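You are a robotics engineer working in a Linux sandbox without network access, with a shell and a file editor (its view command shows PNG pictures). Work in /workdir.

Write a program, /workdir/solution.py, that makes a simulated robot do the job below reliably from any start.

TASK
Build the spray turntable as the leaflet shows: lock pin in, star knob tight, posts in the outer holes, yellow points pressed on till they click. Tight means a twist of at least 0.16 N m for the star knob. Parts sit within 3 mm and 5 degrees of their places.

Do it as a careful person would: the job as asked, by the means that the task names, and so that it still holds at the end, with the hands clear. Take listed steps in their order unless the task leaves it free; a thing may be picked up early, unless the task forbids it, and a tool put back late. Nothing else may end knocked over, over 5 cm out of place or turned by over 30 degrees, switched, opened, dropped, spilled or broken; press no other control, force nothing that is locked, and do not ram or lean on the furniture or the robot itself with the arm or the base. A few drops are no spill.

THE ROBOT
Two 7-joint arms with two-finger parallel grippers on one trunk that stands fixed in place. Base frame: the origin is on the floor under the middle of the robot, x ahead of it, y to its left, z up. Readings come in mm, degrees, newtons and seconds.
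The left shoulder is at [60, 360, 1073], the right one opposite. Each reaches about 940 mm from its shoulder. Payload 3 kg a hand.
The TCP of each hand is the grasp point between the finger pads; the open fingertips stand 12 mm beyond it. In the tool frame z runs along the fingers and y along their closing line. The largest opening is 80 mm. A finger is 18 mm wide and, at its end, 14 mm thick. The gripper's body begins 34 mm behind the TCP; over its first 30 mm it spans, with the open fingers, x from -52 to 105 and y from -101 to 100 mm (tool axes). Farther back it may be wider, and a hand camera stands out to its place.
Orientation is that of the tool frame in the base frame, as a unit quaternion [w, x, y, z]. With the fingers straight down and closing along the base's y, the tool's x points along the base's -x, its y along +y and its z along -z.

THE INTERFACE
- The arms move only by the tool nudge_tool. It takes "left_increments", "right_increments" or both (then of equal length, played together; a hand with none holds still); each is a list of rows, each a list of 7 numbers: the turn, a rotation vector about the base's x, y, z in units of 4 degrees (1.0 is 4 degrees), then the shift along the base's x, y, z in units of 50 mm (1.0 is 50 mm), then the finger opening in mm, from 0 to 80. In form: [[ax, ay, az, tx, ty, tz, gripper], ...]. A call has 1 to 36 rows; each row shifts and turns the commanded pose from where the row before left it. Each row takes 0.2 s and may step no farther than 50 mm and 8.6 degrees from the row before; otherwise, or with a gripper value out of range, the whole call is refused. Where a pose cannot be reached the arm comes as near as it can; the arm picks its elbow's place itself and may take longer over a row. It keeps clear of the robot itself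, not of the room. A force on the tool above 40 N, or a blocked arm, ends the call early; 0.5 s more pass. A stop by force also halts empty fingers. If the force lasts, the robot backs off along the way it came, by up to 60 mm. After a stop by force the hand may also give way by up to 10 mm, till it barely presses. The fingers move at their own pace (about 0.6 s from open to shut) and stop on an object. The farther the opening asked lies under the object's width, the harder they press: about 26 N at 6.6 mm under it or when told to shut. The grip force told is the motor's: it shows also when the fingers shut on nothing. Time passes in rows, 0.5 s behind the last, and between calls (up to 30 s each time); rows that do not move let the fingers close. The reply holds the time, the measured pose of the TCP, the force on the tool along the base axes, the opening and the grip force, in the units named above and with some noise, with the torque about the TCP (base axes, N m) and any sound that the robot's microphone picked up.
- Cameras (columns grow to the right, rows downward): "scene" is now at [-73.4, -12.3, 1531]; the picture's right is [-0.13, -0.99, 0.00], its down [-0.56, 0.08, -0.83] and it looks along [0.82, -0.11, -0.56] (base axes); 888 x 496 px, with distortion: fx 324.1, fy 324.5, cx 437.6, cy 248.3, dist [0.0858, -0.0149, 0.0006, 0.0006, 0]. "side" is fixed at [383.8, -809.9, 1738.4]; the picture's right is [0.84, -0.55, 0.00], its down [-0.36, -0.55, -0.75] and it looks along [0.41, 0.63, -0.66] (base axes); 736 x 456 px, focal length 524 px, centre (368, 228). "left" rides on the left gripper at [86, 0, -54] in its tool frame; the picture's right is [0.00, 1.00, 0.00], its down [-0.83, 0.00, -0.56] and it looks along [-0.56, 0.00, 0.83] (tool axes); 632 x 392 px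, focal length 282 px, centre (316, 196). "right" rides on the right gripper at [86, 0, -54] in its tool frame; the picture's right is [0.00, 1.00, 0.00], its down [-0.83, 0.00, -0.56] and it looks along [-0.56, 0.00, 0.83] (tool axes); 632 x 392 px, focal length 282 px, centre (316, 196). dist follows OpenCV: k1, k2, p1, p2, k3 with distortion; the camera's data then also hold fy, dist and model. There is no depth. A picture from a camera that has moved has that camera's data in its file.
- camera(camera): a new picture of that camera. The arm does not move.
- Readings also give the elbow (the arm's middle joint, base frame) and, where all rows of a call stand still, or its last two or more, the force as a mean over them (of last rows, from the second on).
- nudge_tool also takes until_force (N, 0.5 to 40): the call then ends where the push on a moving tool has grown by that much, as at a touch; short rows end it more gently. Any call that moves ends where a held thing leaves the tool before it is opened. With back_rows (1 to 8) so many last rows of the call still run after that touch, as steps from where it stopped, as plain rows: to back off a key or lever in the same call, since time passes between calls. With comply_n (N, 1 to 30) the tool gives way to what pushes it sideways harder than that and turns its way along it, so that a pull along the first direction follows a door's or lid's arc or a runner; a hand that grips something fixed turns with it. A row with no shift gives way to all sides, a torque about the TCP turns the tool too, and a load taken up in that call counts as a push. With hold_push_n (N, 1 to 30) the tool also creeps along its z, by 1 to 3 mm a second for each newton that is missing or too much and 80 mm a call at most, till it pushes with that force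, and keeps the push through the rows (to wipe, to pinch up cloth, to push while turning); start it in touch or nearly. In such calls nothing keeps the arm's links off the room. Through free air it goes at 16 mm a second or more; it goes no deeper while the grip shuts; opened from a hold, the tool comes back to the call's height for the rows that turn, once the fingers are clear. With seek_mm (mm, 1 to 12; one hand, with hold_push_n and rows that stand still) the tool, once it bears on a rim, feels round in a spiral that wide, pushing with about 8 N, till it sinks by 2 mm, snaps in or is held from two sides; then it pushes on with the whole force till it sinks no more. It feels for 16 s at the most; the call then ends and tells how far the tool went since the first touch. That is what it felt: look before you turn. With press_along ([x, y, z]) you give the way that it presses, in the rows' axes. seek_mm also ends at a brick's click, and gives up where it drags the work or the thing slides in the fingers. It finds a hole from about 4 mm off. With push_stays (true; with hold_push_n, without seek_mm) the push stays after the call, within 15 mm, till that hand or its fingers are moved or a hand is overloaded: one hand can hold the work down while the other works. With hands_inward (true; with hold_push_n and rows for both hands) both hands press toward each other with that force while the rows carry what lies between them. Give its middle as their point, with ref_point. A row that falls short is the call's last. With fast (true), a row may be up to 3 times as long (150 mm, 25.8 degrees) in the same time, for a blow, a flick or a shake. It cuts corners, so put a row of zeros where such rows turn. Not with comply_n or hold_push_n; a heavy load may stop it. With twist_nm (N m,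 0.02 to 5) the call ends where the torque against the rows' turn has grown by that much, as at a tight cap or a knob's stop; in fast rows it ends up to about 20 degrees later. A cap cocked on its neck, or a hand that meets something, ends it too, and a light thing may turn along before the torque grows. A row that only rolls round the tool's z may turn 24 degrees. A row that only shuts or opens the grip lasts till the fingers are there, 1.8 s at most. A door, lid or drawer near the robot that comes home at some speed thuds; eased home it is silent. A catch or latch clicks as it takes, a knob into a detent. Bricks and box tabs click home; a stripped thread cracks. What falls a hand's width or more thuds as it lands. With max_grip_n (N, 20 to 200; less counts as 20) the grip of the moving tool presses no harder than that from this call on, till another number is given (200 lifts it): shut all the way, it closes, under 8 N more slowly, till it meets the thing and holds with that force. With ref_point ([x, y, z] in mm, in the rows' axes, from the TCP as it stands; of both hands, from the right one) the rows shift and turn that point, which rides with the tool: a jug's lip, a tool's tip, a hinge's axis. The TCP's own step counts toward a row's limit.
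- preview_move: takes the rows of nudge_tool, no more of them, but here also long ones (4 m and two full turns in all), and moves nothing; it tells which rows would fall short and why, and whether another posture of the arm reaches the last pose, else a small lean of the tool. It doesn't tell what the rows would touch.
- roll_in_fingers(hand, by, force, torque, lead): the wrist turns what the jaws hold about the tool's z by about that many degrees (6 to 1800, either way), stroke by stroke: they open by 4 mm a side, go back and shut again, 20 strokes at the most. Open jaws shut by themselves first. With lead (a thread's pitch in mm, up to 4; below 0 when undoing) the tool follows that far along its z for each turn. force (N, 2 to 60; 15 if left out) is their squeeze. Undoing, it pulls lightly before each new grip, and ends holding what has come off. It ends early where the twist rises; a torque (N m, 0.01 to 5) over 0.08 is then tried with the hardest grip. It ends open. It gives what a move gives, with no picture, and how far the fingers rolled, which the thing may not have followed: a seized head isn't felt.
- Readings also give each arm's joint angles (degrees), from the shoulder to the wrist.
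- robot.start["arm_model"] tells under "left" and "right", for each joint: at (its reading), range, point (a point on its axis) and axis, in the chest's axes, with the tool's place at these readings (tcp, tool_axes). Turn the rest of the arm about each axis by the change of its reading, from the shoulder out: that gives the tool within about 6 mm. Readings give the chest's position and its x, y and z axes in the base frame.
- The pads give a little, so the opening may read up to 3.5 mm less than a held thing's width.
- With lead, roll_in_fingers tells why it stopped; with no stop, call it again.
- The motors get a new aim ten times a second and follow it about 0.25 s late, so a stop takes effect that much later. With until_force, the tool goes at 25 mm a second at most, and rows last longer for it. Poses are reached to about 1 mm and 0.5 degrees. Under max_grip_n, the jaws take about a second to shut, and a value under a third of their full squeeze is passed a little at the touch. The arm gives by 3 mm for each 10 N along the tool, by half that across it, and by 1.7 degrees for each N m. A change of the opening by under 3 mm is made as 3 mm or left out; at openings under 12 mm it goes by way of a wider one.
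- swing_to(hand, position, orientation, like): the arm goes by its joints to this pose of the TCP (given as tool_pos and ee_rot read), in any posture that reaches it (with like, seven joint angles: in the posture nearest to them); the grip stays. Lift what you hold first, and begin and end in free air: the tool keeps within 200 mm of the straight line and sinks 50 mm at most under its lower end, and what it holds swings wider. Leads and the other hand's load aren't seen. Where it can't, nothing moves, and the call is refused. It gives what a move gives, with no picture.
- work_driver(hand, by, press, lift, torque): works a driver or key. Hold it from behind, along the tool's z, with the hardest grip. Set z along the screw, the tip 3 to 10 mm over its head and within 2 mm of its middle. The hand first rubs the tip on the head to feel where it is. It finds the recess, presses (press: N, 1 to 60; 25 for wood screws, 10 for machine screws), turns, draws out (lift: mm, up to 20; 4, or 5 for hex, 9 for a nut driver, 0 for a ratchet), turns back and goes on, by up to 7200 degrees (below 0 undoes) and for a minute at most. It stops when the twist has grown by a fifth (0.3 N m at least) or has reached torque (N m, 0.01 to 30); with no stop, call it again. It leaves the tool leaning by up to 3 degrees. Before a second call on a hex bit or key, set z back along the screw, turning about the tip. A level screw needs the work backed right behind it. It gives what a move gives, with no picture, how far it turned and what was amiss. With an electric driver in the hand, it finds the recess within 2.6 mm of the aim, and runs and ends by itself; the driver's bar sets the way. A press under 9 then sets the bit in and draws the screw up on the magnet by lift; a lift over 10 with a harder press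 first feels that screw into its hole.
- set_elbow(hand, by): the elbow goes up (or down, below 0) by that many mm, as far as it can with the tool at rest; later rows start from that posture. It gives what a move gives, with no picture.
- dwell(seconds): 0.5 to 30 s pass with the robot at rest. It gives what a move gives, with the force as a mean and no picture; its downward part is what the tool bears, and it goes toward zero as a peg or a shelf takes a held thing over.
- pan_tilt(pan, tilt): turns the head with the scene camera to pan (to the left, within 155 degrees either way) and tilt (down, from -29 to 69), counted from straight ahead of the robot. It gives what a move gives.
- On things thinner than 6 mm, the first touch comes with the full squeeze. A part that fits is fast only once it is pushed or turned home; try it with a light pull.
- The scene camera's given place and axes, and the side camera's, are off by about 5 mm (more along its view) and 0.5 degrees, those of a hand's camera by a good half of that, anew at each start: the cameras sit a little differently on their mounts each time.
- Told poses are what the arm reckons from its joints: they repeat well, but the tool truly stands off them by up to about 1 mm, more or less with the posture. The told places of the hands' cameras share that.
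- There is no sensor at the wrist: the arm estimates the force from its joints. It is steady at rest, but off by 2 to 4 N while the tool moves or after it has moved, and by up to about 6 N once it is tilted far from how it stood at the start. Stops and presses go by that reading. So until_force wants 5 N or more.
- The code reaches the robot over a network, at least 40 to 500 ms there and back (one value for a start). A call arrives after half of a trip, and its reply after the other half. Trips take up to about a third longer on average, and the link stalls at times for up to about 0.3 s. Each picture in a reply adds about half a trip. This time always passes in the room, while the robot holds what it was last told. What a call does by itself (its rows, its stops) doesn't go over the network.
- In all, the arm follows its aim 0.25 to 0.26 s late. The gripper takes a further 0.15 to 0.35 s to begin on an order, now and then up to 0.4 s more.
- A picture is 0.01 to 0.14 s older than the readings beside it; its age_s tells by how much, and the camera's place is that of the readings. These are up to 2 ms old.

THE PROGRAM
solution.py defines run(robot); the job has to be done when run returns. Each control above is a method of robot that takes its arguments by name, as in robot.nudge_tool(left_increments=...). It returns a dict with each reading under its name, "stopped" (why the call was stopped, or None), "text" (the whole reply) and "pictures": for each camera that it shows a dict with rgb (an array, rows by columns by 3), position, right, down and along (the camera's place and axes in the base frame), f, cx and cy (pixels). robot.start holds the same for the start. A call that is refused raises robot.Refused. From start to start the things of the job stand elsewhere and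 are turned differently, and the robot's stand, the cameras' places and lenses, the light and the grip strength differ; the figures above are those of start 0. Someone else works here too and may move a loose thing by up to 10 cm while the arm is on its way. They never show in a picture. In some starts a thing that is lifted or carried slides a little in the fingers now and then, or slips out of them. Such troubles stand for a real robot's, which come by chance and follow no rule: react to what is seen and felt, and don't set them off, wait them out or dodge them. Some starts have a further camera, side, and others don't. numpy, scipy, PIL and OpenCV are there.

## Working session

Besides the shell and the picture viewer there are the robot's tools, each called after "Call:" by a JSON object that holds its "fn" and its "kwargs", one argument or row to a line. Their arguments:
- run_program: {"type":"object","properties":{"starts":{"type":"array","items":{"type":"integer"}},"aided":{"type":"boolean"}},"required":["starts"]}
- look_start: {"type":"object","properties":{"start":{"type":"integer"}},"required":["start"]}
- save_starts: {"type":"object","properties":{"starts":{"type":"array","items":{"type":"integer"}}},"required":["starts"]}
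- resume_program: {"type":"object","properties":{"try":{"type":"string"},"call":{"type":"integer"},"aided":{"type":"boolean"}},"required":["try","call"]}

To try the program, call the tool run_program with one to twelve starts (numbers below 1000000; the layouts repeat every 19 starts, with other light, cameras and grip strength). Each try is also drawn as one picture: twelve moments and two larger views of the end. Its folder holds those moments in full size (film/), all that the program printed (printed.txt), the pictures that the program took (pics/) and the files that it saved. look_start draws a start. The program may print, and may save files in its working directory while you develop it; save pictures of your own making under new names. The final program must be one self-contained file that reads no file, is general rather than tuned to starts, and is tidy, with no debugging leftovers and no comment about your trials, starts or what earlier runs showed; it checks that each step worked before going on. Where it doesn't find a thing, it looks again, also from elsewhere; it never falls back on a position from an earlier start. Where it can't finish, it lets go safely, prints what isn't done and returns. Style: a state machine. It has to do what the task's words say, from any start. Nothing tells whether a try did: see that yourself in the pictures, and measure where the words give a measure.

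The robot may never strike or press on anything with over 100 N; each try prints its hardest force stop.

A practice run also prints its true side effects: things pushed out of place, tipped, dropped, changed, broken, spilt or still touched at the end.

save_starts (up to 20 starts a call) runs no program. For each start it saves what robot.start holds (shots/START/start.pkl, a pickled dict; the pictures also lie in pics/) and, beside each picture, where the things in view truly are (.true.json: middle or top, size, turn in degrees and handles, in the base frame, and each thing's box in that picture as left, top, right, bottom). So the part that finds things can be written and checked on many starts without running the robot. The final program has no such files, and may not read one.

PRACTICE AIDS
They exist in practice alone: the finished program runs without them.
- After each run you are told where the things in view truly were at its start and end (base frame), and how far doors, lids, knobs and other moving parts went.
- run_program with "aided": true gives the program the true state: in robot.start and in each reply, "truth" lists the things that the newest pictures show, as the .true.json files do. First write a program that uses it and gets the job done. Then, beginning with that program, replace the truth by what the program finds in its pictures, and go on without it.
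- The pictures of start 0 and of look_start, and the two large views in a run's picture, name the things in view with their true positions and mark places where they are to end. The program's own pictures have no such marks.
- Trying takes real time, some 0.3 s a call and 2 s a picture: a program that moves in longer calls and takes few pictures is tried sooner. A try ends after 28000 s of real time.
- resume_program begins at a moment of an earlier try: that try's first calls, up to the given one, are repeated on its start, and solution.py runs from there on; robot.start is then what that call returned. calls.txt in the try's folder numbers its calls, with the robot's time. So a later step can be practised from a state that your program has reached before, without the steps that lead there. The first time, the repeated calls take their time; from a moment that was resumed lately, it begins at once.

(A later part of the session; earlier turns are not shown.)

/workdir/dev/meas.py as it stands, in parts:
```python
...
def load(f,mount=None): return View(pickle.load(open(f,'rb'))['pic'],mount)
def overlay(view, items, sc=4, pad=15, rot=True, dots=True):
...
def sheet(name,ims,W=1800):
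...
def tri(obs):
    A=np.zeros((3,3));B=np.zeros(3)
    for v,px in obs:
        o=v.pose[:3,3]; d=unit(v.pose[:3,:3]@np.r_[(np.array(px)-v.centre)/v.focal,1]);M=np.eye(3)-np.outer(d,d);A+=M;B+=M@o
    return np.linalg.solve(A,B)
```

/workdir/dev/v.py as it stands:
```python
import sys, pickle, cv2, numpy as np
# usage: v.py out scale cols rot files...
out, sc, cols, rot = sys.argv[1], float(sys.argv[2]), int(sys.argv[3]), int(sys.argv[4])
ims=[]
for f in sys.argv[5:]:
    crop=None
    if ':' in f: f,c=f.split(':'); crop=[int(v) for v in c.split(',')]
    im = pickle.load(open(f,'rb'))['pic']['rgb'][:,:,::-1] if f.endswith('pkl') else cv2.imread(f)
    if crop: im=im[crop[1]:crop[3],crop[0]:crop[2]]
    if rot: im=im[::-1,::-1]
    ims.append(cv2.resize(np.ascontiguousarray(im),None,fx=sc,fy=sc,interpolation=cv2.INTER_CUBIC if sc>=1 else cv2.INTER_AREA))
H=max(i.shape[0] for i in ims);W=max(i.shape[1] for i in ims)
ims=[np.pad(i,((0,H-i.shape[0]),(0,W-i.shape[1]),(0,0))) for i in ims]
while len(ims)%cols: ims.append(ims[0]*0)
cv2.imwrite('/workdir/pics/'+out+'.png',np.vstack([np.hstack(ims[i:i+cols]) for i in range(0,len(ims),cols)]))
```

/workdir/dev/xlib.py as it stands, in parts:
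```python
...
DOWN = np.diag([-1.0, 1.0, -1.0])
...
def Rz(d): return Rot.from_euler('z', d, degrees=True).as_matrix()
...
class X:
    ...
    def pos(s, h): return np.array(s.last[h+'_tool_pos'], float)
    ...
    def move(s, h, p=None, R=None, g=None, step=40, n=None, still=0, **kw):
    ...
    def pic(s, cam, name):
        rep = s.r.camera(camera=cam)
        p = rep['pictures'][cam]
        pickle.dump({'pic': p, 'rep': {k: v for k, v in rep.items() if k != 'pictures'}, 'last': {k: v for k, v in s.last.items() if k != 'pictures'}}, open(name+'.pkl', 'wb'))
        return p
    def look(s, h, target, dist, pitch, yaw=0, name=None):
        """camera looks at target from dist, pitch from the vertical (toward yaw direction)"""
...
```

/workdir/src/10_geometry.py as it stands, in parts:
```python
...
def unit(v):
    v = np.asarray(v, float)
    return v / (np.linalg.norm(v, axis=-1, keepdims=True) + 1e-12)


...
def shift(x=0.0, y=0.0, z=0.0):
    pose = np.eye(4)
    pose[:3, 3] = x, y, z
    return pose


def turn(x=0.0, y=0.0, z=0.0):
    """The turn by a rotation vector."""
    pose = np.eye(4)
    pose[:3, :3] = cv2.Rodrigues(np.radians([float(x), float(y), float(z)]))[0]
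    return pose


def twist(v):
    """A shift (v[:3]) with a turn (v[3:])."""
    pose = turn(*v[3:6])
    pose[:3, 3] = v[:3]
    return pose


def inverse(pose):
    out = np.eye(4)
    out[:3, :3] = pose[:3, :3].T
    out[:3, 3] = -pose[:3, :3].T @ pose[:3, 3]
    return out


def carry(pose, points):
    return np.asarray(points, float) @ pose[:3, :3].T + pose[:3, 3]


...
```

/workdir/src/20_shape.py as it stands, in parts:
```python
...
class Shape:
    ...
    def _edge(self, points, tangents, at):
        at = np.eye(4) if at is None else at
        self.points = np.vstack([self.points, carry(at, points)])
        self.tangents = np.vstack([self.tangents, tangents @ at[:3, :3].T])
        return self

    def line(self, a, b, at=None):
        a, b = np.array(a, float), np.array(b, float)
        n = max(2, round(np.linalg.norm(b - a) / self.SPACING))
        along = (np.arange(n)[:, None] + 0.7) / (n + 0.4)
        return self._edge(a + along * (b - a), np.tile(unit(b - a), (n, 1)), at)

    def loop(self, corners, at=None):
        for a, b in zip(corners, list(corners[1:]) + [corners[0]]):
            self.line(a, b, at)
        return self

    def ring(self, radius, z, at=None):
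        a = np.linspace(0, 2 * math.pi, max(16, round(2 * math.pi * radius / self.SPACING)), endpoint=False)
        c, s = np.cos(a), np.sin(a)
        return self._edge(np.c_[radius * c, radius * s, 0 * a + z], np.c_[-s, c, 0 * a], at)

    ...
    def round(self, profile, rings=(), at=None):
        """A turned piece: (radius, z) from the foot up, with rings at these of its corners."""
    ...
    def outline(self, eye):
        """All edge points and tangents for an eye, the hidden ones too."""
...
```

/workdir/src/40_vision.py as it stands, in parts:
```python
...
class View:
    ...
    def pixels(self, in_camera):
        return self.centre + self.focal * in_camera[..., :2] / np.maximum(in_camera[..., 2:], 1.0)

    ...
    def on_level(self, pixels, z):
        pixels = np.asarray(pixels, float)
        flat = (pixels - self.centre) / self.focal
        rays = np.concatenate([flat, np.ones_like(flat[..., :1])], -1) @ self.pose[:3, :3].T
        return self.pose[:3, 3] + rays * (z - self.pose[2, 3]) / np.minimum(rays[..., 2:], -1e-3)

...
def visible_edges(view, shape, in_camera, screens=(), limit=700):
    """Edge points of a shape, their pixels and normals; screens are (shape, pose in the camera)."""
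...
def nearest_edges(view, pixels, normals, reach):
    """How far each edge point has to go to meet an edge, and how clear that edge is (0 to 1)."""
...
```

View /workdir/pics/a.png

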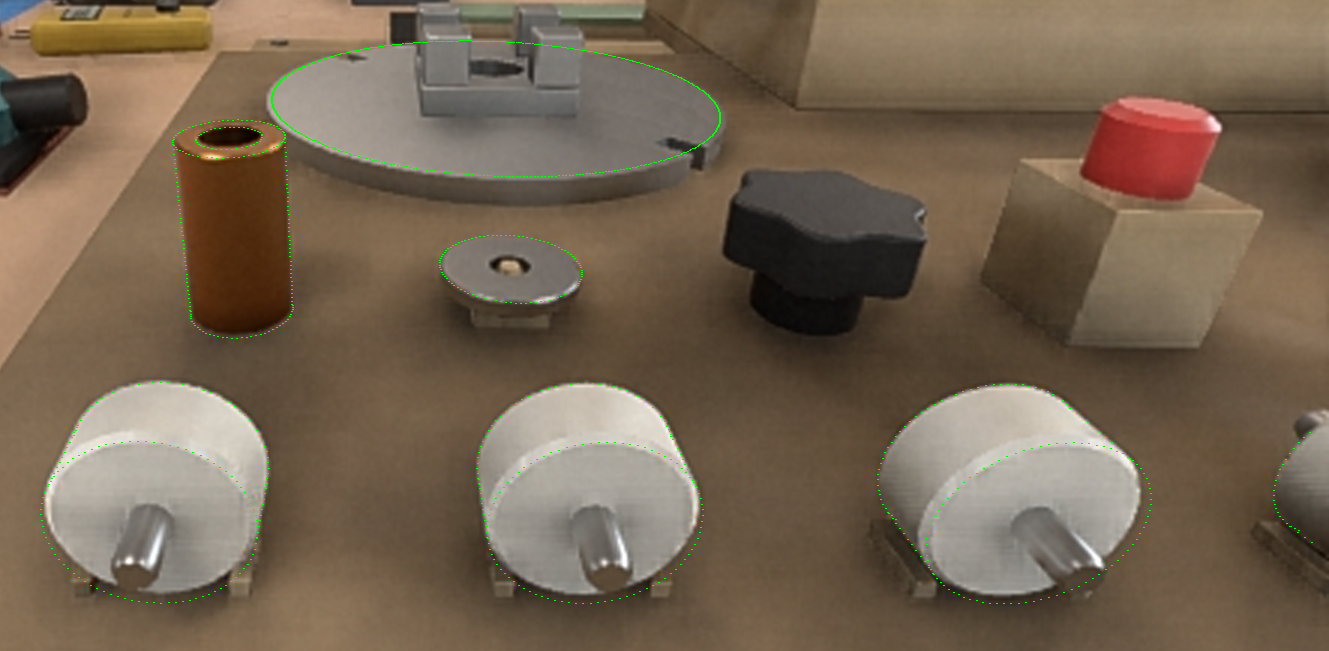

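```bash
cd /workdir; cat > dev/sift.py <<'EOF'
exec(open('/workdir/dev/meas.py').read())
from scipy.optimize import least_squares
def sift_mount(vs, verbose=True):
    sf=cv2.SIFT_create(contrastThreshold=0.02, enable_precise_upscale=True)
    ks=[]
    for v in vs:
        g=cv2.cvtColor(v.rgb.astype(np.uint8),cv2.COLOR_RGB2GRAY)
        m=np.full(g.shape,255,np.uint8); m[265:,:225]=0; m[265:,410:]=0
        k,d=sf.detectAndCompute(g,m); ks.append((np.array([p.pt for p in k]),d))
    P=[]
    for i in range(len(vs)):
        for j in range(i):
            if np.linalg.norm(vs[i].told[:3,3]-vs[j].told[:3,3])<25: continue
            ms=[a for a,b in cv2.BFMatcher().knnMatch(ks[i][1],ks[j][1],k=2) if a.distance<0.7*b.distance]
            if len(ms)<8: continue
            a=(ks[i][0][[m.queryIdx for m in ms]]-vs[i].centre)/vs[i].focal; b=(ks[j][0][[m.trainIdx for m in ms]]-vs[j].centre)/vs[j].focal
            P.append([i,j,np.c_[a,np.ones(len(a))],np.c_[b,np.ones(len(b))]])
    def one(x,i,j,a,b):
        T=inverse(vs[i].told@twist(x))@vs[j].told@twist(x)
        t=T[:3,3];E=np.array([[0,-t[2],t[1]],[t[2],0,-t[0]],[-t[1],t[0],0]])@T[:3,:3]
        l1=b@E.T;l2=a@E
        return 282.3*(a*l1).sum(1)/np.sqrt((l1[:,:2]**2).sum(1)+(l2[:,:2]**2).sum(1))
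    for p in P:
        k=abs(one(np.zeros(6),*p))<6; p[2]=p[2][k];p[3]=p[3][k]
    res=lambda x: np.concatenate([one(x,*p) for p in P]+[x/np.array([4,4,4,.5,.5,.5])*.3])
    r=least_squares(res,np.zeros(6),loss='cauchy',f_scale=0.4)
    if verbose: print(len(r.fun),np.median(abs(r.fun)),r.x,np.sqrt(np.diag(np.linalg.inv(r.jac.T@r.jac)))*.4)
    return r.x
if __name__=='__main__':
    R='/workdir/runs/003_start1/';R2='/workdir/runs/002_start1/'
    vs=[load(R+n+'.pkl') for n in 'plat0 plat1 plat2 kp0 kp1 kp2 bw0 bw1 bw2 ro1 ro2 base2 base3 base4'.split()]+[load(R2+n+'.pkl') for n in 'leaf_all leaf0 leaf4 leaf5 leaf6 leaf7 base0 base1'.split()]
    np.save('/workdir/dev/mountL1.npy',sift_mount(vs))
    vs=[load(R+n+'.pkl') for n in 'pc0 pc1 pc2 arm0 arm1 arm2 arm3'.split()]
    np.save('/workdir/dev/mountR1.npy',sift_mount(vs))
EOF
python3 dev/sift.py
cat > dev/m2.py <<'EOF'
exec(open('/workdir/dev/meas.py').read())
R='/workdir/runs/003_start1/';R2='/workdir/runs/002_start1/'
M=twist(np.load('/workdir/dev/mountL1.npy'))
def P(u,v,ox,oy): return (465.5-(u-ox+.5)/2+.0, 319.5-(v-oy+.5)/2)   # sheet px (crop 166,70,466,320 x2, rotated)
def P2(u,v,ox): return (499.5-(u-ox+.5)/2.2, 339.5-(v+.5)/2.2)
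b0,b1,b2,b3=load(R2+'base0.pkl',M),load(R2+'base1.pkl',M),load(R+'base2.pkl',M),load(R+'base3.pkl',M)
print('tip',tri([(b0,P2(392,183,0)),(b1,P2(1205,213,814)),(b2,P(888,633,600,500)),(b3,P(1470,643,1200,500))]))
print('socket',tri([(b0,P2(535,402,0)),(b1,P2(1363,422,814)),(b2,P(1046,845,600,500)),(b3,P(1654,776,1200,500))]))
print('label a',tri([(b0,P2(249,368,0)),(b1,P2(1054,358,814)),(b2,P(734,858,600,500)),(b3,P(1399,941,1200,500))]))
print('label b',tri([(b0,P2(222,389,0)),(b1,P2(1025,382,814)),(b2,P(702,876,600,500)),(b3,P(1394,979,1200,500))]))
print('label c',tri([(b0,P2(297,470,0)),(b1,P2(1109,472,814)),(b2,P(771,938,600,500)),(b3,P(1540,980,1200,500))]))
print('fork top near-left',tri([(b0,P2(360,450,0)),(b1,P2(1175,490,814)),(b2,P(847,879,600,500))]))
print('fork top near-right',tri([(b0,P2(425,450,0)),(b1,P2(1243,490,814)),(b2,P(923,879,600,500))]))
print('fork foot', b2.on_level(P(851,949,600,500),991), b2.on_level(P(921,949,600,500),991))
p0,p1,p2=[load(R+f'plat{i}.pkl',M) for i in range(3)]
print('block nl',tri([(p0,P(230,219,0,0)),(p1,P(819,299,600,0)),(p2,P(1418,265,1200,0))]))
print('block nl2',tri([(p0,P(268,219,0,0)),(p1,P(867,299,600,0)),(p2,P(1468,265,1200,0))]))
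print('block nl3',tri([(p0,P(268,189,0,0)),(p1,P(869,266,600,0)),(p2,P(1470,247,1200,0))]))
print('block fr',tri([(p0,P(358,97,0,0)),(p1,P(976,174,600,0)),(p2,P(1573,193,1200,0))]))
print('hole',tri([(p0,P(295,170,0,0)),(p1,P(902,261,600,0)),(p2,P(1501,269,1200,0))]))
print('notch',tri([(p0,P(399,291,0,0)),(p1,P(1041,408,600,0)),(p2,P(1657,396,1200,0))]),tri([(p0,P(413,277,0,0)),(p1,P(1058,392,600,0)),(p2,P(1677,382,1200,0))]))
EOF
python3 dev/m2.py
```

```text
2228 0.3433920746834158 [-0.48  3.7   3.07  0.42  0.09 -0.06] [0.12 0.2  0.13 0.01 0.01 0.01]
40 0.6082348610533845 [ 1.63  2.87  1.12  1.18 -0.55  1.09] [0.72 1.35 1.35 0.27 0.15 0.14]
tip [ 605.63  -35.78 1075.07]
socket [ 553.91  -87.38 1017.29]
label a [578.58  24.04 993.76]
label b [569.29  33.94 992.79]
label c [536.12   0.96 993.54]
fork top near-left [ 533.73  -24.73 1020.13]
fork top near-right [ 533.79  -46.85 1020.12]
fork foot [534.48 -24.56 991.  ] [534.56 -46.76 991.  ]
block nl [ 705.57  304.55 1013.21]
block nl2 [ 705.53  289.66 1013.32]
block nl3 [ 718.18  289.69 1011.91]
block fr [ 757.03  252.75 1012.14]
hole [731.6  279.3  994.31]
notch [680.48 234.26 985.03] [686.27 227.56 984.72]
```

```bash
cd /workdir; cat >> dev/meas.py <<'EOF'
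def dimfit(groups, D, free, reaches=(5,4,3,2,2,1.5,1.5), verbose=True):
    """groups: list of (views, build(D)->Shape in world, mountkey). D holds mount as mL0..5"""
    D=dict(D)
    def cam(v,D,mk): return inverse(v.told@twist([D[f'{mk}{i}'] for i in range(6)]))
    for reach in reaches:
        J=[];r=[];w=[]
        for views,build,mk in groups:
            S=build(D); Sd=[build({**D,k:D[k]+1e-4}) for k in free]
            for v in views:
                C=cam(v,D,mk); eye=inverse(C)[:3,3]
                allp,_=S.outline(eye)
                pts,px,n=visible_edges(v,S,C,limit=100000)
                if len(pts)<5: continue
                from scipy.spatial import cKDTree
                idx=cKDTree(allp).query(pts)[1]
                off,wt=nearest_edges(v,px,n,reach)
                cols=[]
                for k,s in zip(free,Sd):
                    C2=cam(v,{**D,k:D[k]+1e-4},mk); p2=s.outline(inverse(C2)[:3,3])[0]
                    if len(p2)!=len(allp): cols.append(np.zeros(len(idx))); continue
                    cols.append(((v.pixels(carry(C2,p2[idx]))-px)*n).sum(1)/1e-4)
                J.append(np.column_stack(cols));r.append(off);w.append(wt)
        J=np.vstack(J);r=np.concatenate(r);w=np.concatenate(w);st=np.zeros(len(free))
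        for sc in reach*np.array([1,.6,.4,.3]):
            ww=w/(1+((r-J@st)/sc)**2)**2
            N=J.T@(J*ww[:,None])+np.eye(len(free))*3
            st=np.linalg.solve(N,J.T@(ww*r))
        for k,s in zip(free,st): D[k]+=s
    if verbose:
        print('share',np.mean(w*np.exp(-((r-J@st)/.9)**2)).round(3),' '.join(f'{k}={D[k]:.2f}' for k in free))
    for views,build,mk in groups:
        for v in views: v.pose=inverse(cam(v,D,mk))
    return D
EOF
cat > dev/m3.py <<'EOF'
exec(open('/workdir/dev/meas.py').read())
R='/workdir/runs/003_start1/';R2='/workdir/runs/002_start1/'
D={f'L{i}':v for i,v in enumerate(np.load('/workdir/dev/mountL1.npy'))}
D.update(bx=605.6,by=-35.8,byaw=0,br=95,brt=93,bz=16,bzc=14,bz0=4,f0=48.2,f1=53.2,f2=66.8,f3=71.8,fw=11,fz=44,fs=3.6,fsz=30,fc=5.5,fcz=40.5,sr=6,sz=84,tr=4,tz=98,kr=10,kz=40,kh=4.3,kR=73,krt=9,lr=68,lw=7,ll=24)
def base(D):
    g=type('o',(),D); s=Shape()
    s.round([(g.br,g.bz0),(g.br,g.bzc),(g.brt,g.bz)],rings=(1,2))
    for k in range(4):
        at=turn(z=90*k)
        for a,b in ((g.f0,g.f1),(g.f2,g.f3)):
            prof=[(-g.fw,g.bz),(-g.fw,g.fz),(-g.fc,g.fz),(-g.fs,g.fcz),(-g.fs,g.fsz),(g.fs,g.fsz),(g.fs,g.fcz),(g.fc,g.fz),(g.fw,g.fz),(g.fw,g.bz)]
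            for x in (a,b): s.loop([(x,y,z) for y,z in prof],at)
            for y,z in prof: s.line((a,y,z),(b,y,z),at)
            s.box((a,b),(-g.fw,g.fw),(g.bz,g.fsz),at,False).box((a,b),(-g.fw,-g.fs),(g.bz,g.fcz),at,False).box((a,b),(g.fs,g.fw),(g.bz,g.fcz),at,False).box((a,b),(-g.fw,-g.fc),(g.bz,g.fz),at,False).box((a,b),(g.fc,g.fw),(g.bz,g.fz),at,False)
    s.round([(g.sr,g.bz),(g.sr,g.sz)],rings=(0,)).round([(g.tr,g.sz+2),(g.tr,g.tz)]).ring(g.tr-.8,g.tz+1)
    at=turn(z=225)@shift(g.kR)
    s.round([(g.kr,g.bz),(g.kr,g.kz-1),(g.krt,g.kz)],rings=(0,1),at=at).ring(g.kh,g.kz,at)
    s.loop([(g.lr+a*g.lw,b*g.ll,g.bz+.2) for a,b in ((-1,-1),(1,-1),(1,1),(-1,1))],turn(z=135))
    return Shape().add(s,shift(g.bx,g.by,976)@turn(z=g.byaw))
D.update(px=730,py=280,pr=80,pz=8,hx=26,hy=26,hz=18,hix=12.5,hiy=10.5,hbz=36,ph=11.5,nw=4.3,nr=68.5)
def plat(D):
    g=type('o',(),D); s=Shape().round([(g.pr,0),(g.pr,g.pz)],rings=(0,1)).box((-g.hx,g.hx),(-g.hy,g.hy),(g.pz,g.hz)).ring(g.ph,g.hz)
    for a in (1,-1):
        for b in (1,-1): s.box(sorted((a*g.hix,a*g.hx)),sorted((b*g.hiy,b*g.hy)),(g.hz,g.hbz))
    for a in (45,225):
        s.line((g.pr,-g.nw,g.pz),(g.nr,-g.nw,g.pz),turn(z=a)).line((g.pr,g.nw,g.pz),(g.nr,g.nw,g.pz),turn(z=a)).line((g.nr,-g.nw,g.pz),(g.nr,g.nw,g.pz),turn(z=a))
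    return Shape().add(s,shift(g.px,g.py,976))
D.update(ur=11,uh=6.4,uz=40,wr=15,wh=4.5,wz=11,rr=14,rw=5,rc=1,ar=3,al=15,pinr=9,pinz=47,pinc=1.5,pinb=31,blk=15,kn0=20,kn1=16,knz=27,knb=13,knr=10,x0=0,y0=0)
def left(D):
    g=type('o',(),D); s=Shape()
    s.add(Shape().round([(g.ur,.6),(g.ur,g.uz-.6)],rings=(0,1)).ring(g.uh,g.uz),shift(595,350,976))
    s.add(Shape().round([(g.wr,g.wz-3.5),(g.wr,g.wz-.5)],rings=(0,1)).ring(g.wh,g.wz),shift(595,292,976))
    ro=Shape().round([(g.rr-g.rc,-g.rw-g.rc),(g.rr,-g.rw),(g.rr,g.rw),(g.rr-g.rc,g.rw+g.rc)],rings=(0,1,2,3),at=turn(0,90,0)).round([(g.ar,-g.al),(g.ar,g.al)],rings=(0,1),at=turn(0,90,0))
    for y in (350,292,234,176): s.add(ro,shift(525,y,990))
    s.add(Shape().round([(g.pinr,g.pinb),(g.pinr,g.pinz-g.pinc),(g.pinr-g.pinc,g.pinz)],rings=(0,1,2)).box((-g.blk,g.blk),(-g.blk,g.blk),(0,g.pinb)),shift(595,165,976))
    a=np.radians(np.arange(0,360,5));r=(g.kn0+g.kn1)/2+(g.kn0-g.kn1)/2*np.cos(6*a)
    k=Shape().round([(g.knr,0),(g.knr,g.knb)],rings=(0,)).round([(g.kn1,g.knb),(g.kn1,g.knz)]); k.flanks.pop()
    for z in (g.knb,g.knz): 
        p=np.c_[r*np.cos(a),r*np.sin(a),0*a+z]; k._edge(p,unit(np.roll(p,-1,0)-np.roll(p,1,0)),None)
    s.add(k,shift(595,227,976)@turn(z=90))
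    return Shape().add(s,shift(g.x0,g.y0))
vb=[load(R2+'base0.pkl'),load(R2+'base1.pkl')]+[load(R+f'base{i}.pkl') for i in (2,3,4)]
vp=[load(R+f'plat{i}.pkl') for i in range(3)]
vl=[load(R+n+'.pkl') for n in 'kp0 kp1 kp2 bw0 bw1 bw2 ro1 ro2'.split()]
K=list(D)
D=dimfit([(vb,base,'L')],D,K[K.index('bx'):K.index('px')])
D=dimfit([(vp,plat,'L')],D,K[K.index('px'):K.index('ur')])
D=dimfit([(vl,left,'L')],D,K[K.index('ur'):])
D=dimfit([(vb,base,'L'),(vp,plat,'L'),(vl,left,'L')],D,K,(2,2,1.5))
pickle.dump(D,open('/workdir/dev/D1.pkl','wb'))
sheet('a',[overlay(vb[i],[(base(D),np.eye(4))],3.5,5) if 0 else overlay(vb[i],[(base(D),np.eye(4))],3,5) for i in (2,3)]+[overlay(vp[2],[(plat(D),np.eye(4))],3,5),overlay(vl[2],[(left(D),np.eye(4))],2,5)])
EOF
time python3 dev/m3.py
```

```text
share 0.6 bx=604.80 by=-35.47 byaw=0.02 br=94.95 brt=94.08 bz=17.61 bzc=14.92 bz0=4.00 f0=50.60 f1=55.28 f2=68.65 f3=73.46 fw=10.90 fz=42.50 fs=3.32 fsz=31.37 fc=5.19 fcz=39.62 sr=5.86 sz=84.00 tr=3.99 tz=98.94 kr=8.53 kz=42.18 kh=4.01 kR=72.95 krt=9.20 lr=67.63 lw=7.25 ll=23.29
share 0.751 px=731.59 py=279.51 pr=80.90 pz=8.44 hx=26.41 hy=26.05 hz=18.38 hix=13.13 hiy=10.56 hbz=35.85 ph=11.45 nw=4.44 nr=67.99
share 0.476 ur=10.77 uh=6.09 uz=42.14 wr=14.72 wh=4.21 wz=12.99 rr=14.04 rw=5.99 rc=0.01 ar=2.03 al=14.76 pinr=8.87 pinz=46.82 pinc=-0.06 pinb=32.79 blk=13.95 kn0=19.49 kn1=16.13 knz=28.36 knb=15.41 knr=8.77 x0=0.46 y0=-0.49
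share 0.615 L0=-0.41 L1=2.60 L2=4.05 L3=0.44 L4=0.06 L5=0.06 bx=604.75 by=-35.50 byaw=-0.08 br=95.06 brt=94.61 bz=16.43 bzc=14.04 bz0=4.00 f0=50.60 f1=55.42 f2=68.64 f3=73.49 fw=10.91 fz=40.96 fs=3.34 fsz=29.90 fc=5.21 fcz=38.00 sr=5.88 sz=84.00 tr=4.02 tz=97.42 kr=8.74 kz=40.84 kh=4.12 kR=73.07 krt=9.31 lr=67.85 lw=7.18 ll=23.20 px=730.39 py=279.47 pr=80.36 pz=8.11 hx=26.26 hy=25.86 hz=17.84 hix=13.11 hiy=10.51 hbz=35.36 ph=11.40 nw=4.42 nr=67.58 ur=10.72 uh=6.15 uz=41.01 wr=14.72 wh=4.22 wz=11.83 rr=13.70 rw=5.96 rc=0.06 ar=1.99 al=14.92 pinr=8.89 pinz=45.52 pinc=-0.06 pinb=31.46 blk=13.87 kn0=19.59 kn1=16.24 knz=26.85 knb=14.35 knr=9.94 x0=-0.14 y0=-0.57
real	0m11.580s
user	0m13.334s
sys	0m0.174s
```

View /workdir/pics/a.png

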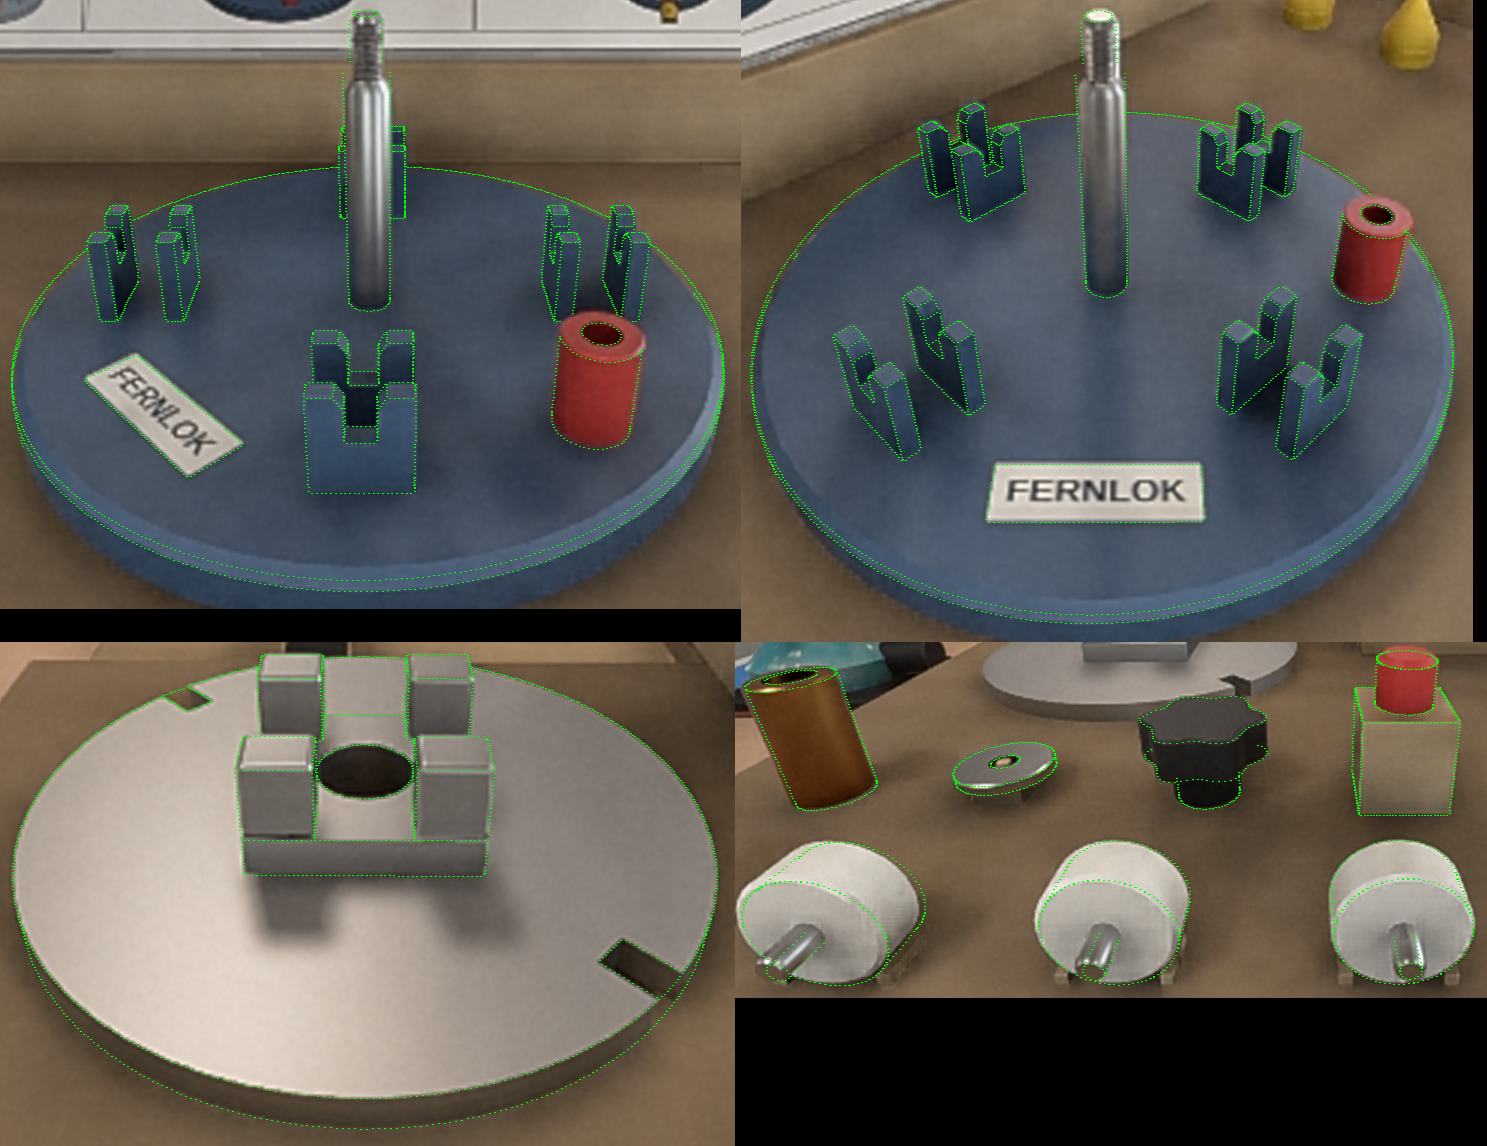

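```bash
cd /workdir; cat > dev/e1.py <<'EOF'
def run(robot):
    x = X(robot)
    x.move('right', [500, -150, 1250], g=28)
    x.look('left', [480, -150, 1300], 330, 90, yaw=-90, name='h0')
    x.move('right', [500, -150, 1250], Rz(-90)@DOWN)
    x.pic('left', 'h1')
    x.move('right', [500, -150, 1250], Rz(-90)@DOWN, g=80, still=4)
    x.pic('left', 'h2')
    x.move('right', [500, -40, 1280], Rz(0)@DOWN, g=28, still=4)
    x.pic('left', 'h3')
    x.pic('right', 'f28')
    x.move('right', [500, -40, 1280], Rz(-90)@DOWN, g=28, still=4)
    x.pic('left', 'h4')
    x.move('right', [450, -100, 1250], DOWN, g=80)
    x.move('left', [450, 350, 1300], DOWN)
    top = 976+97.5
    for u in (-60, -52, -46, -40, -34, -26, 20, 40, 55, 70, 85, 100):
        x.move('right', [605+u, -35.5, top-25], DOWN, still=2)
        rep = x.move('right', [605+u, -35.5, top-65], DOWN, step=2, until_force=6)
        print(u, 's', top-x.pos('right')[2], rep['stopped'], rep['right_contact_force'])
        x.move('right', [605+u, -35.5, top-20], DOWN)
    print(rep['text'])
    print(robot.preview_move(right_increments=[[0,0,0,8,0,0,80]]))
EOF
cat dev/xlib.py dev/e1.py > solution.py
```

```text
(no output)
```

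Call:
{"fn": "run_program", "kwargs": {
  "starts": [1]
}}

```text
start 1: the program ran to its end; ended at 96 s after 51 calls; force stops 0; side effects: none; picture: runs/004_start1/film.png
truly, at the start (base frame, mm): nylon roller middle [525.0, 350.0, 990.0], turned -89.0 degrees; nylon roller middle [525.0, 292.0, 990.0], turned -89.0 degrees; nylon roller middle [525.0, 234.0, 990.0], turned -89.0 degrees; nylon roller middle [525.0, 176.0, 990.0], turned -89.0 degrees; bronze bushing middle [595.0, 350.0, 996.0], turned -90.0 degrees; platter middle [730.0, 280.0, 994.0], turned -90.0 degrees; long arm middle [655.0, -430.0, 985.0], turned 0.0 degrees; short arm middle [620.0, -370.0, 985.0], turned 0.0 degrees; thick washer middle [595.0, 292.0, 985.0], turned -90.0 degrees; lock pin middle [595.0, 165.0, 1000.0], turned -90.0 degrees; riser post middle [520.0, -310.0, 999.0], turned -90.0 degrees; riser post middle [576.0, -310.0, 999.0], turned -90.0 degrees; riser post middle [632.0, -310.0, 999.0], turned -90.0 degrees; riser post middle [688.0, -310.0, 999.0], turned -90.0 degrees; star knob middle [595.0, 227.0, 989.0], turned -90.0 degrees; cone point middle [520.0, -247.0, 993.0], turned -90.0 degrees
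truly, at the end (base frame, mm): nylon roller middle [525.0, 350.0, 990.0], turned -89.0 degrees; nylon roller middle [525.0, 292.0, 990.0], turned -89.0 degrees; nylon roller middle [525.0, 234.0, 990.0], turned -89.0 degrees; nylon roller middle [525.0, 176.0, 990.0], turned -89.0 degrees; bronze bushing middle [595.0, 350.0, 996.0], turned -90.0 degrees; platter middle [730.0, 280.0, 994.0], turned -90.0 degrees; long arm middle [655.0, -430.0, 985.0], turned 0.0 degrees; short arm middle [620.0, -370.0, 985.0], turned 0.0 degrees; thick washer middle [595.0, 292.0, 985.0], turned -90.0 degrees; lock pin middle [595.0, 165.0, 1000.0], turned -90.0 degrees; riser post middle [520.0, -310.0, 999.0], turned -90.0 degrees; riser post middle [576.0, -310.0, 999.0], turned -90.0 degrees; riser post middle [632.0, -310.0, 999.0], turned -90.0 degrees; riser post middle [688.0, -310.0, 999.0], turned -90.0 degrees; star knob middle [595.0, 227.0, 989.0], turned -90.0 degrees; cone point middle [520.0, -247.0, 993.0], turned -90.0 degrees
s the tool got [-0.6, 1.2, 1.5]
-34 s 45.200000000000045 stopped in row 13 (right hand): the force on the tool changed by as much as was asked; the commanded pose now lies on the row's line, as far along as the tool got [-0.1, -0.6, 1.9]
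-26 s 61.799999999999955 stopped in row 20 (right hand): the force on the tool changed by as much as was asked; the commanded pose now lies on the row's line, as far along as the tool got [1.2, 0.5, 0.3]
20 s 40.799999999999955 stopped in row 10 (right hand): the force on the tool changed by as much as was asked; the commanded pose now lies on the row's line, as far along as the tool got [0.8, 0.8, 0.5]
40 s 64.5 None [-0.4, 0.9, 1.6]
55 s 64.70000000000005 None [-0.3, 1.0, 1.8]
70 s 64.70000000000005 None [-0.2, -0.3, 1.7]
85 s 54.60000000000002 stopped in row 17 (right hand): the force on the tool changed by as much as was asked; the commanded pose now lies on the row's line, as far along as the tool got [-0.4, -0.7, 0.0]
100 s 53.299999999999955 stopped in row 18 (right hand): the force on the tool changed by as much as was asked; the commanded pose now lies on the row's line, as far along as the tool got [4.0, 1.4, 1.2]
time: 95.3
left_tool_pos: [450.0, 349.6, 1300.5]
left_ee_rot: [0.001, -0.001, 1.0, -0.001]
left_contact_force: [0.3, -1.0, 0.2]
left_wrist_torque: [0.32, -0.07, 0.04]
left_width: 80.0
left_gripper_force: 0.2
left_joint angles: [0.7, -27.7, 0.5, 112.6, 0.3, 94.9, 1.3]
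left_elbow: [-14.0, 360.1, 1391.0]
right_tool_pos: [705.9, -36.2, 1020.2]
right_ee_rot: [-0.004, -0.002, 1.0, 0.001]
right_contact_force: [4.0, 1.4, 1.2]
right_wrist_torque: [-0.06, 0.37, -0.09]
right_width: 79.7
right_gripper_force: 0.1
right_joint angles: [-112.8, -54.7, 113.1, 73.4, 49.5, 82.2, 4.0]
right_elbow: [236.9, -134.0, 1229.1]
right joints allow a turn about the tool's z of: [120.0, -230.0]
chest position: [-0.0, -0.1, 1073.1]
chest axes: [[1.0, 0.0, -0.0001], [0.0, 1.0, 0.0], [0.0001, 0.0, 1.0]]
head pan, tilt: [-5.9, 39.8]
stopped in row 18 (right hand): the force on the tool changed by as much as was asked; the commanded pose now lies on the row's line, as far along as the tool got
{'stopped': None, 'text': 'right hand would fall short: row 1 (row 1: the arm is stretched; short by 331.0 mm and 0.0 degrees; no clear posture reaches the last pose from here)', 'right hand would fall short': 'row 1 (row 1: the arm is stretched; short by 331.0 mm and 0.0 degrees; no clear posture reaches the last pose from here)', 'pictures': {}}
```

```bash
cd /workdir; R=runs/004_start1; grep -E '^-?[0-9]+ s' $R/printed.txt | cut -c1-40 | head -4; C=170,40,470,330; python3 dev/v.py a 2 3 1 $R/h0.pkl:$C $R/h1.pkl:$C $R/h2.pkl:$C $R/h3.pkl:$C $R/h4.pkl:$C $R/f28.pkl:170,170,470,392
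```

```text
-60 s 45.299999999999955 stopped in row 
-52 s 45.200000000000045 stopped in row 
-46 s 45.200000000000045 stopped in row 
-40 s 45.200000000000045 stopped in row 
```

View /workdir/pics/a.png

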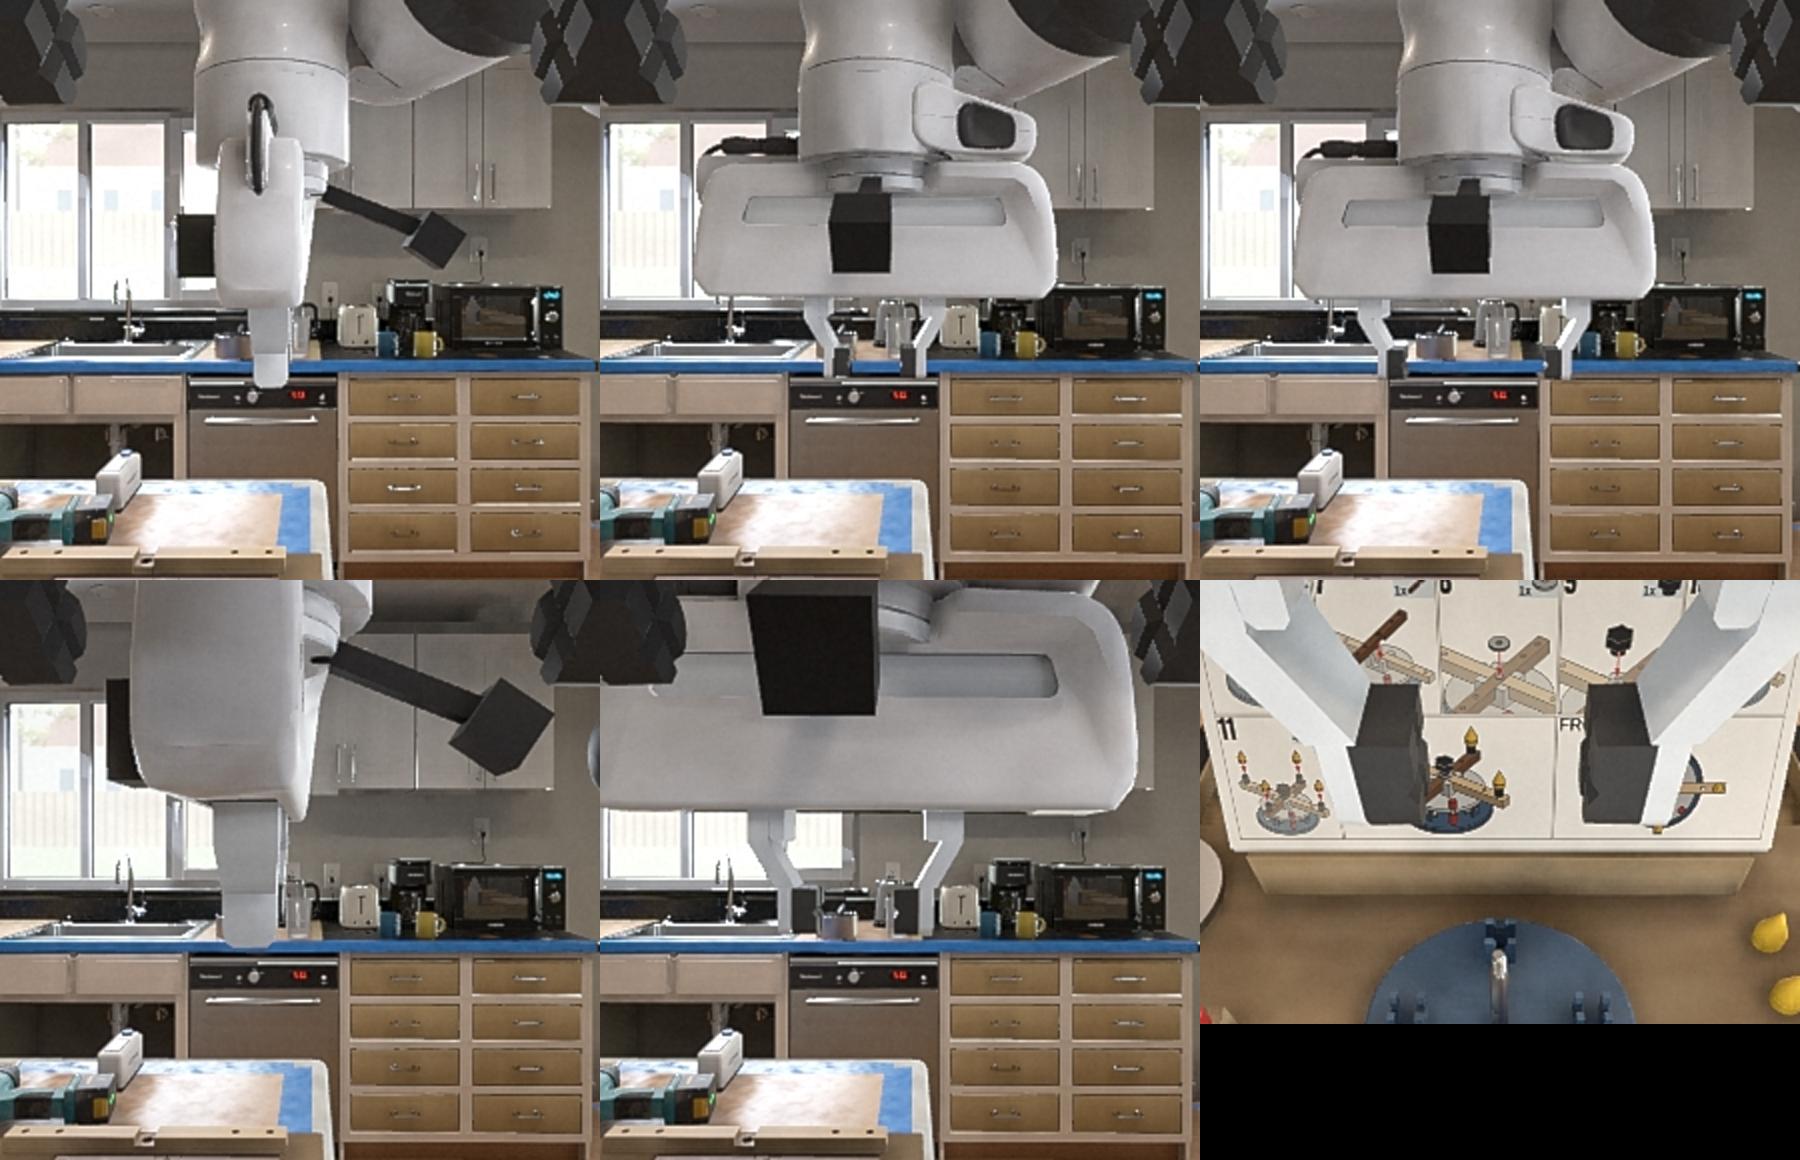

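```bash
cd /workdir; cat > dev/e1.py <<'EOF'
def run(robot):
    x = X(robot)
    x.move('right', [500, -100, 1250], g=28)
    x.look('left', [500, -100, 1320], 300, 90, yaw=-90, name='h0')
    for a in (45, 90, 135, 180):
        x.move('right', [500, -100, 1250], Rz(a)@DOWN)
        x.pic('left', f'h{a}')
    x.move('right', [500, -100, 1250], Rz(90)@DOWN)
    x.move('right', [450, -100, 1250], DOWN, g=20)
    x.move('left', [450, 350, 1300], DOWN)
    top = 976+97.5
    for u, v in ((-60,0), (-46,0), (-34,0), (-30,0), (-40,20), (-40,-20), (-40,40), (-40,-40),(-40,60), (-40,-60), (30, 0), (0, 60), (0, -60)):
        x.move('right', [605+u, -35.5+v, top+20], DOWN, still=1)
        x.move('right', [605+u, -35.5+v, top-25], DOWN, still=1)
        rep = x.move('right', [605+u, -35.5+v, top-(65 if abs(v) < 10 else 48)], DOWN, step=2, until_force=6)
        print(u, v, 's', round(top-x.pos('right')[2], 1), str(rep['stopped'])[:20], rep['right_contact_force'])
        x.move('right', [605+u, -35.5+v, top+20], DOWN)
EOF
cat dev/xlib.py dev/e1.py > solution.py
```

```text
(no output)
```

Call:
{"fn": "run_program", "kwargs": {
  "starts": [1]
}}

```text
start 1: the program ran to its end; ended at 107 s after 66 calls; force stops 0; side effects: none; picture: runs/005_start1/film.png
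truly, at the start (base frame, mm): nylon roller middle [525.0, 350.0, 990.0], turned -89.0 degrees; nylon roller middle [525.0, 292.0, 990.0], turned -89.0 degrees; nylon roller middle [525.0, 234.0, 990.0], turned -89.0 degrees; nylon roller middle [525.0, 176.0, 990.0], turned -89.0 degrees; bronze bushing middle [595.0, 350.0, 996.0], turned -90.0 degrees; platter middle [730.0, 280.0, 994.0], turned -90.0 degrees; long arm middle [655.0, -430.0, 985.0], turned 0.0 degrees; short arm middle [620.0, -370.0, 985.0], turned 0.0 degrees; thick washer middle [595.0, 292.0, 985.0], turned -90.0 degrees; lock pin middle [595.0, 165.0, 1000.0], turned -90.0 degrees; riser post middle [520.0, -310.0, 999.0], turned -90.0 degrees; riser post middle [576.0, -310.0, 999.0], turned -90.0 degrees; riser post middle [632.0, -310.0, 999.0], turned -90.0 degrees; riser post middle [688.0, -310.0, 999.0], turned -90.0 degrees; star knob middle [595.0, 227.0, 989.0], turned -90.0 degrees; cone point middle [520.0, -247.0, 993.0], turned -90.0 degrees
truly, at the end (base frame, mm): nylon roller middle [525.0, 350.0, 990.0], turned -89.0 degrees; nylon roller middle [525.0, 292.0, 990.0], turned -89.0 degrees; nylon roller middle [525.0, 234.0, 990.0], turned -89.0 degrees; nylon roller middle [525.0, 176.0, 990.0], turned -89.0 degrees; bronze bushing middle [595.0, 350.0, 996.0], turned -90.0 degrees; platter middle [730.0, 280.0, 994.0], turned -90.0 degrees; long arm middle [655.0, -430.0, 985.0], turned 0.0 degrees; short arm middle [620.0, -370.0, 985.0], turned 0.0 degrees; thick washer middle [595.0, 292.0, 985.0], turned -90.0 degrees; lock pin middle [595.0, 165.0, 1000.0], turned -90.0 degrees; riser post middle [520.0, -310.0, 999.0], turned -90.0 degrees; riser post middle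 [576.0, -310.0, 999.0], turned -90.0 degrees; riser post middle [632.0, -310.0, 999.0], turned -90.0 degrees; riser post middle [688.0, -310.0, 999.0], turned -90.0 degrees; star knob middle [595.0, 227.0, 989.0], turned -90.0 degrees; cone point middle [520.0, -247.0, 993.0], turned -90.0 degrees
h0 t 4.4 p [500.3, 108.2, 1360.6] rv [-43.66 -43.66 -82.19] F [2.7, 2.3, 1.0] T [0.1, 0.0, -0.29] w 80.0 gf 0.0 stop None
-60 0 s 45.1 stopped in row 15 (r [-1.6, 0.3, 5.6]
-46 0 s 45.2 stopped in row 14 (r [-0.5, 0.7, 1.9]
-34 0 s 45.2 stopped in row 14 (r [0.1, -0.1, 2.1]
-30 0 s 45.0 stopped in row 14 (r [-0.9, 0.9, 1.7]
-40 20 s 48.1 None [0.5, -0.4, 1.1]
-40 -20 s 45.4 stopped in row 12 (r [0.0, 1.6, 1.5]
-40 40 s 47.4 None [-0.1, 0.4, 0.9]
-40 -40 s 45.2 stopped in row 12 (r [0.4, 0.2, 1.6]
-40 60 s 47.6 None [-0.4, -0.2, 1.1]
-40 -60 s 45.2 None [-1.9, -0.8, 4.9]
30 0 s 64.2 None [-1.1, 0.6, 1.7]
0 60 s 34.4 stopped in row 8 (ri [-0.8, 0.9, 2.6]
0 -60 s 34.7 stopped in row 8 (ri [0.4, -0.2, 1.3]
```

```bash
cd /workdir; R=runs/005_start1; C=150,40,490,330; python3 dev/v.py a 1.7 3 1 $R/h0.pkl:$C $R/h45.pkl:$C $R/h90.pkl:$C $R/h135.pkl:$C $R/h180.pkl:$C
```

```text
(no output)
```

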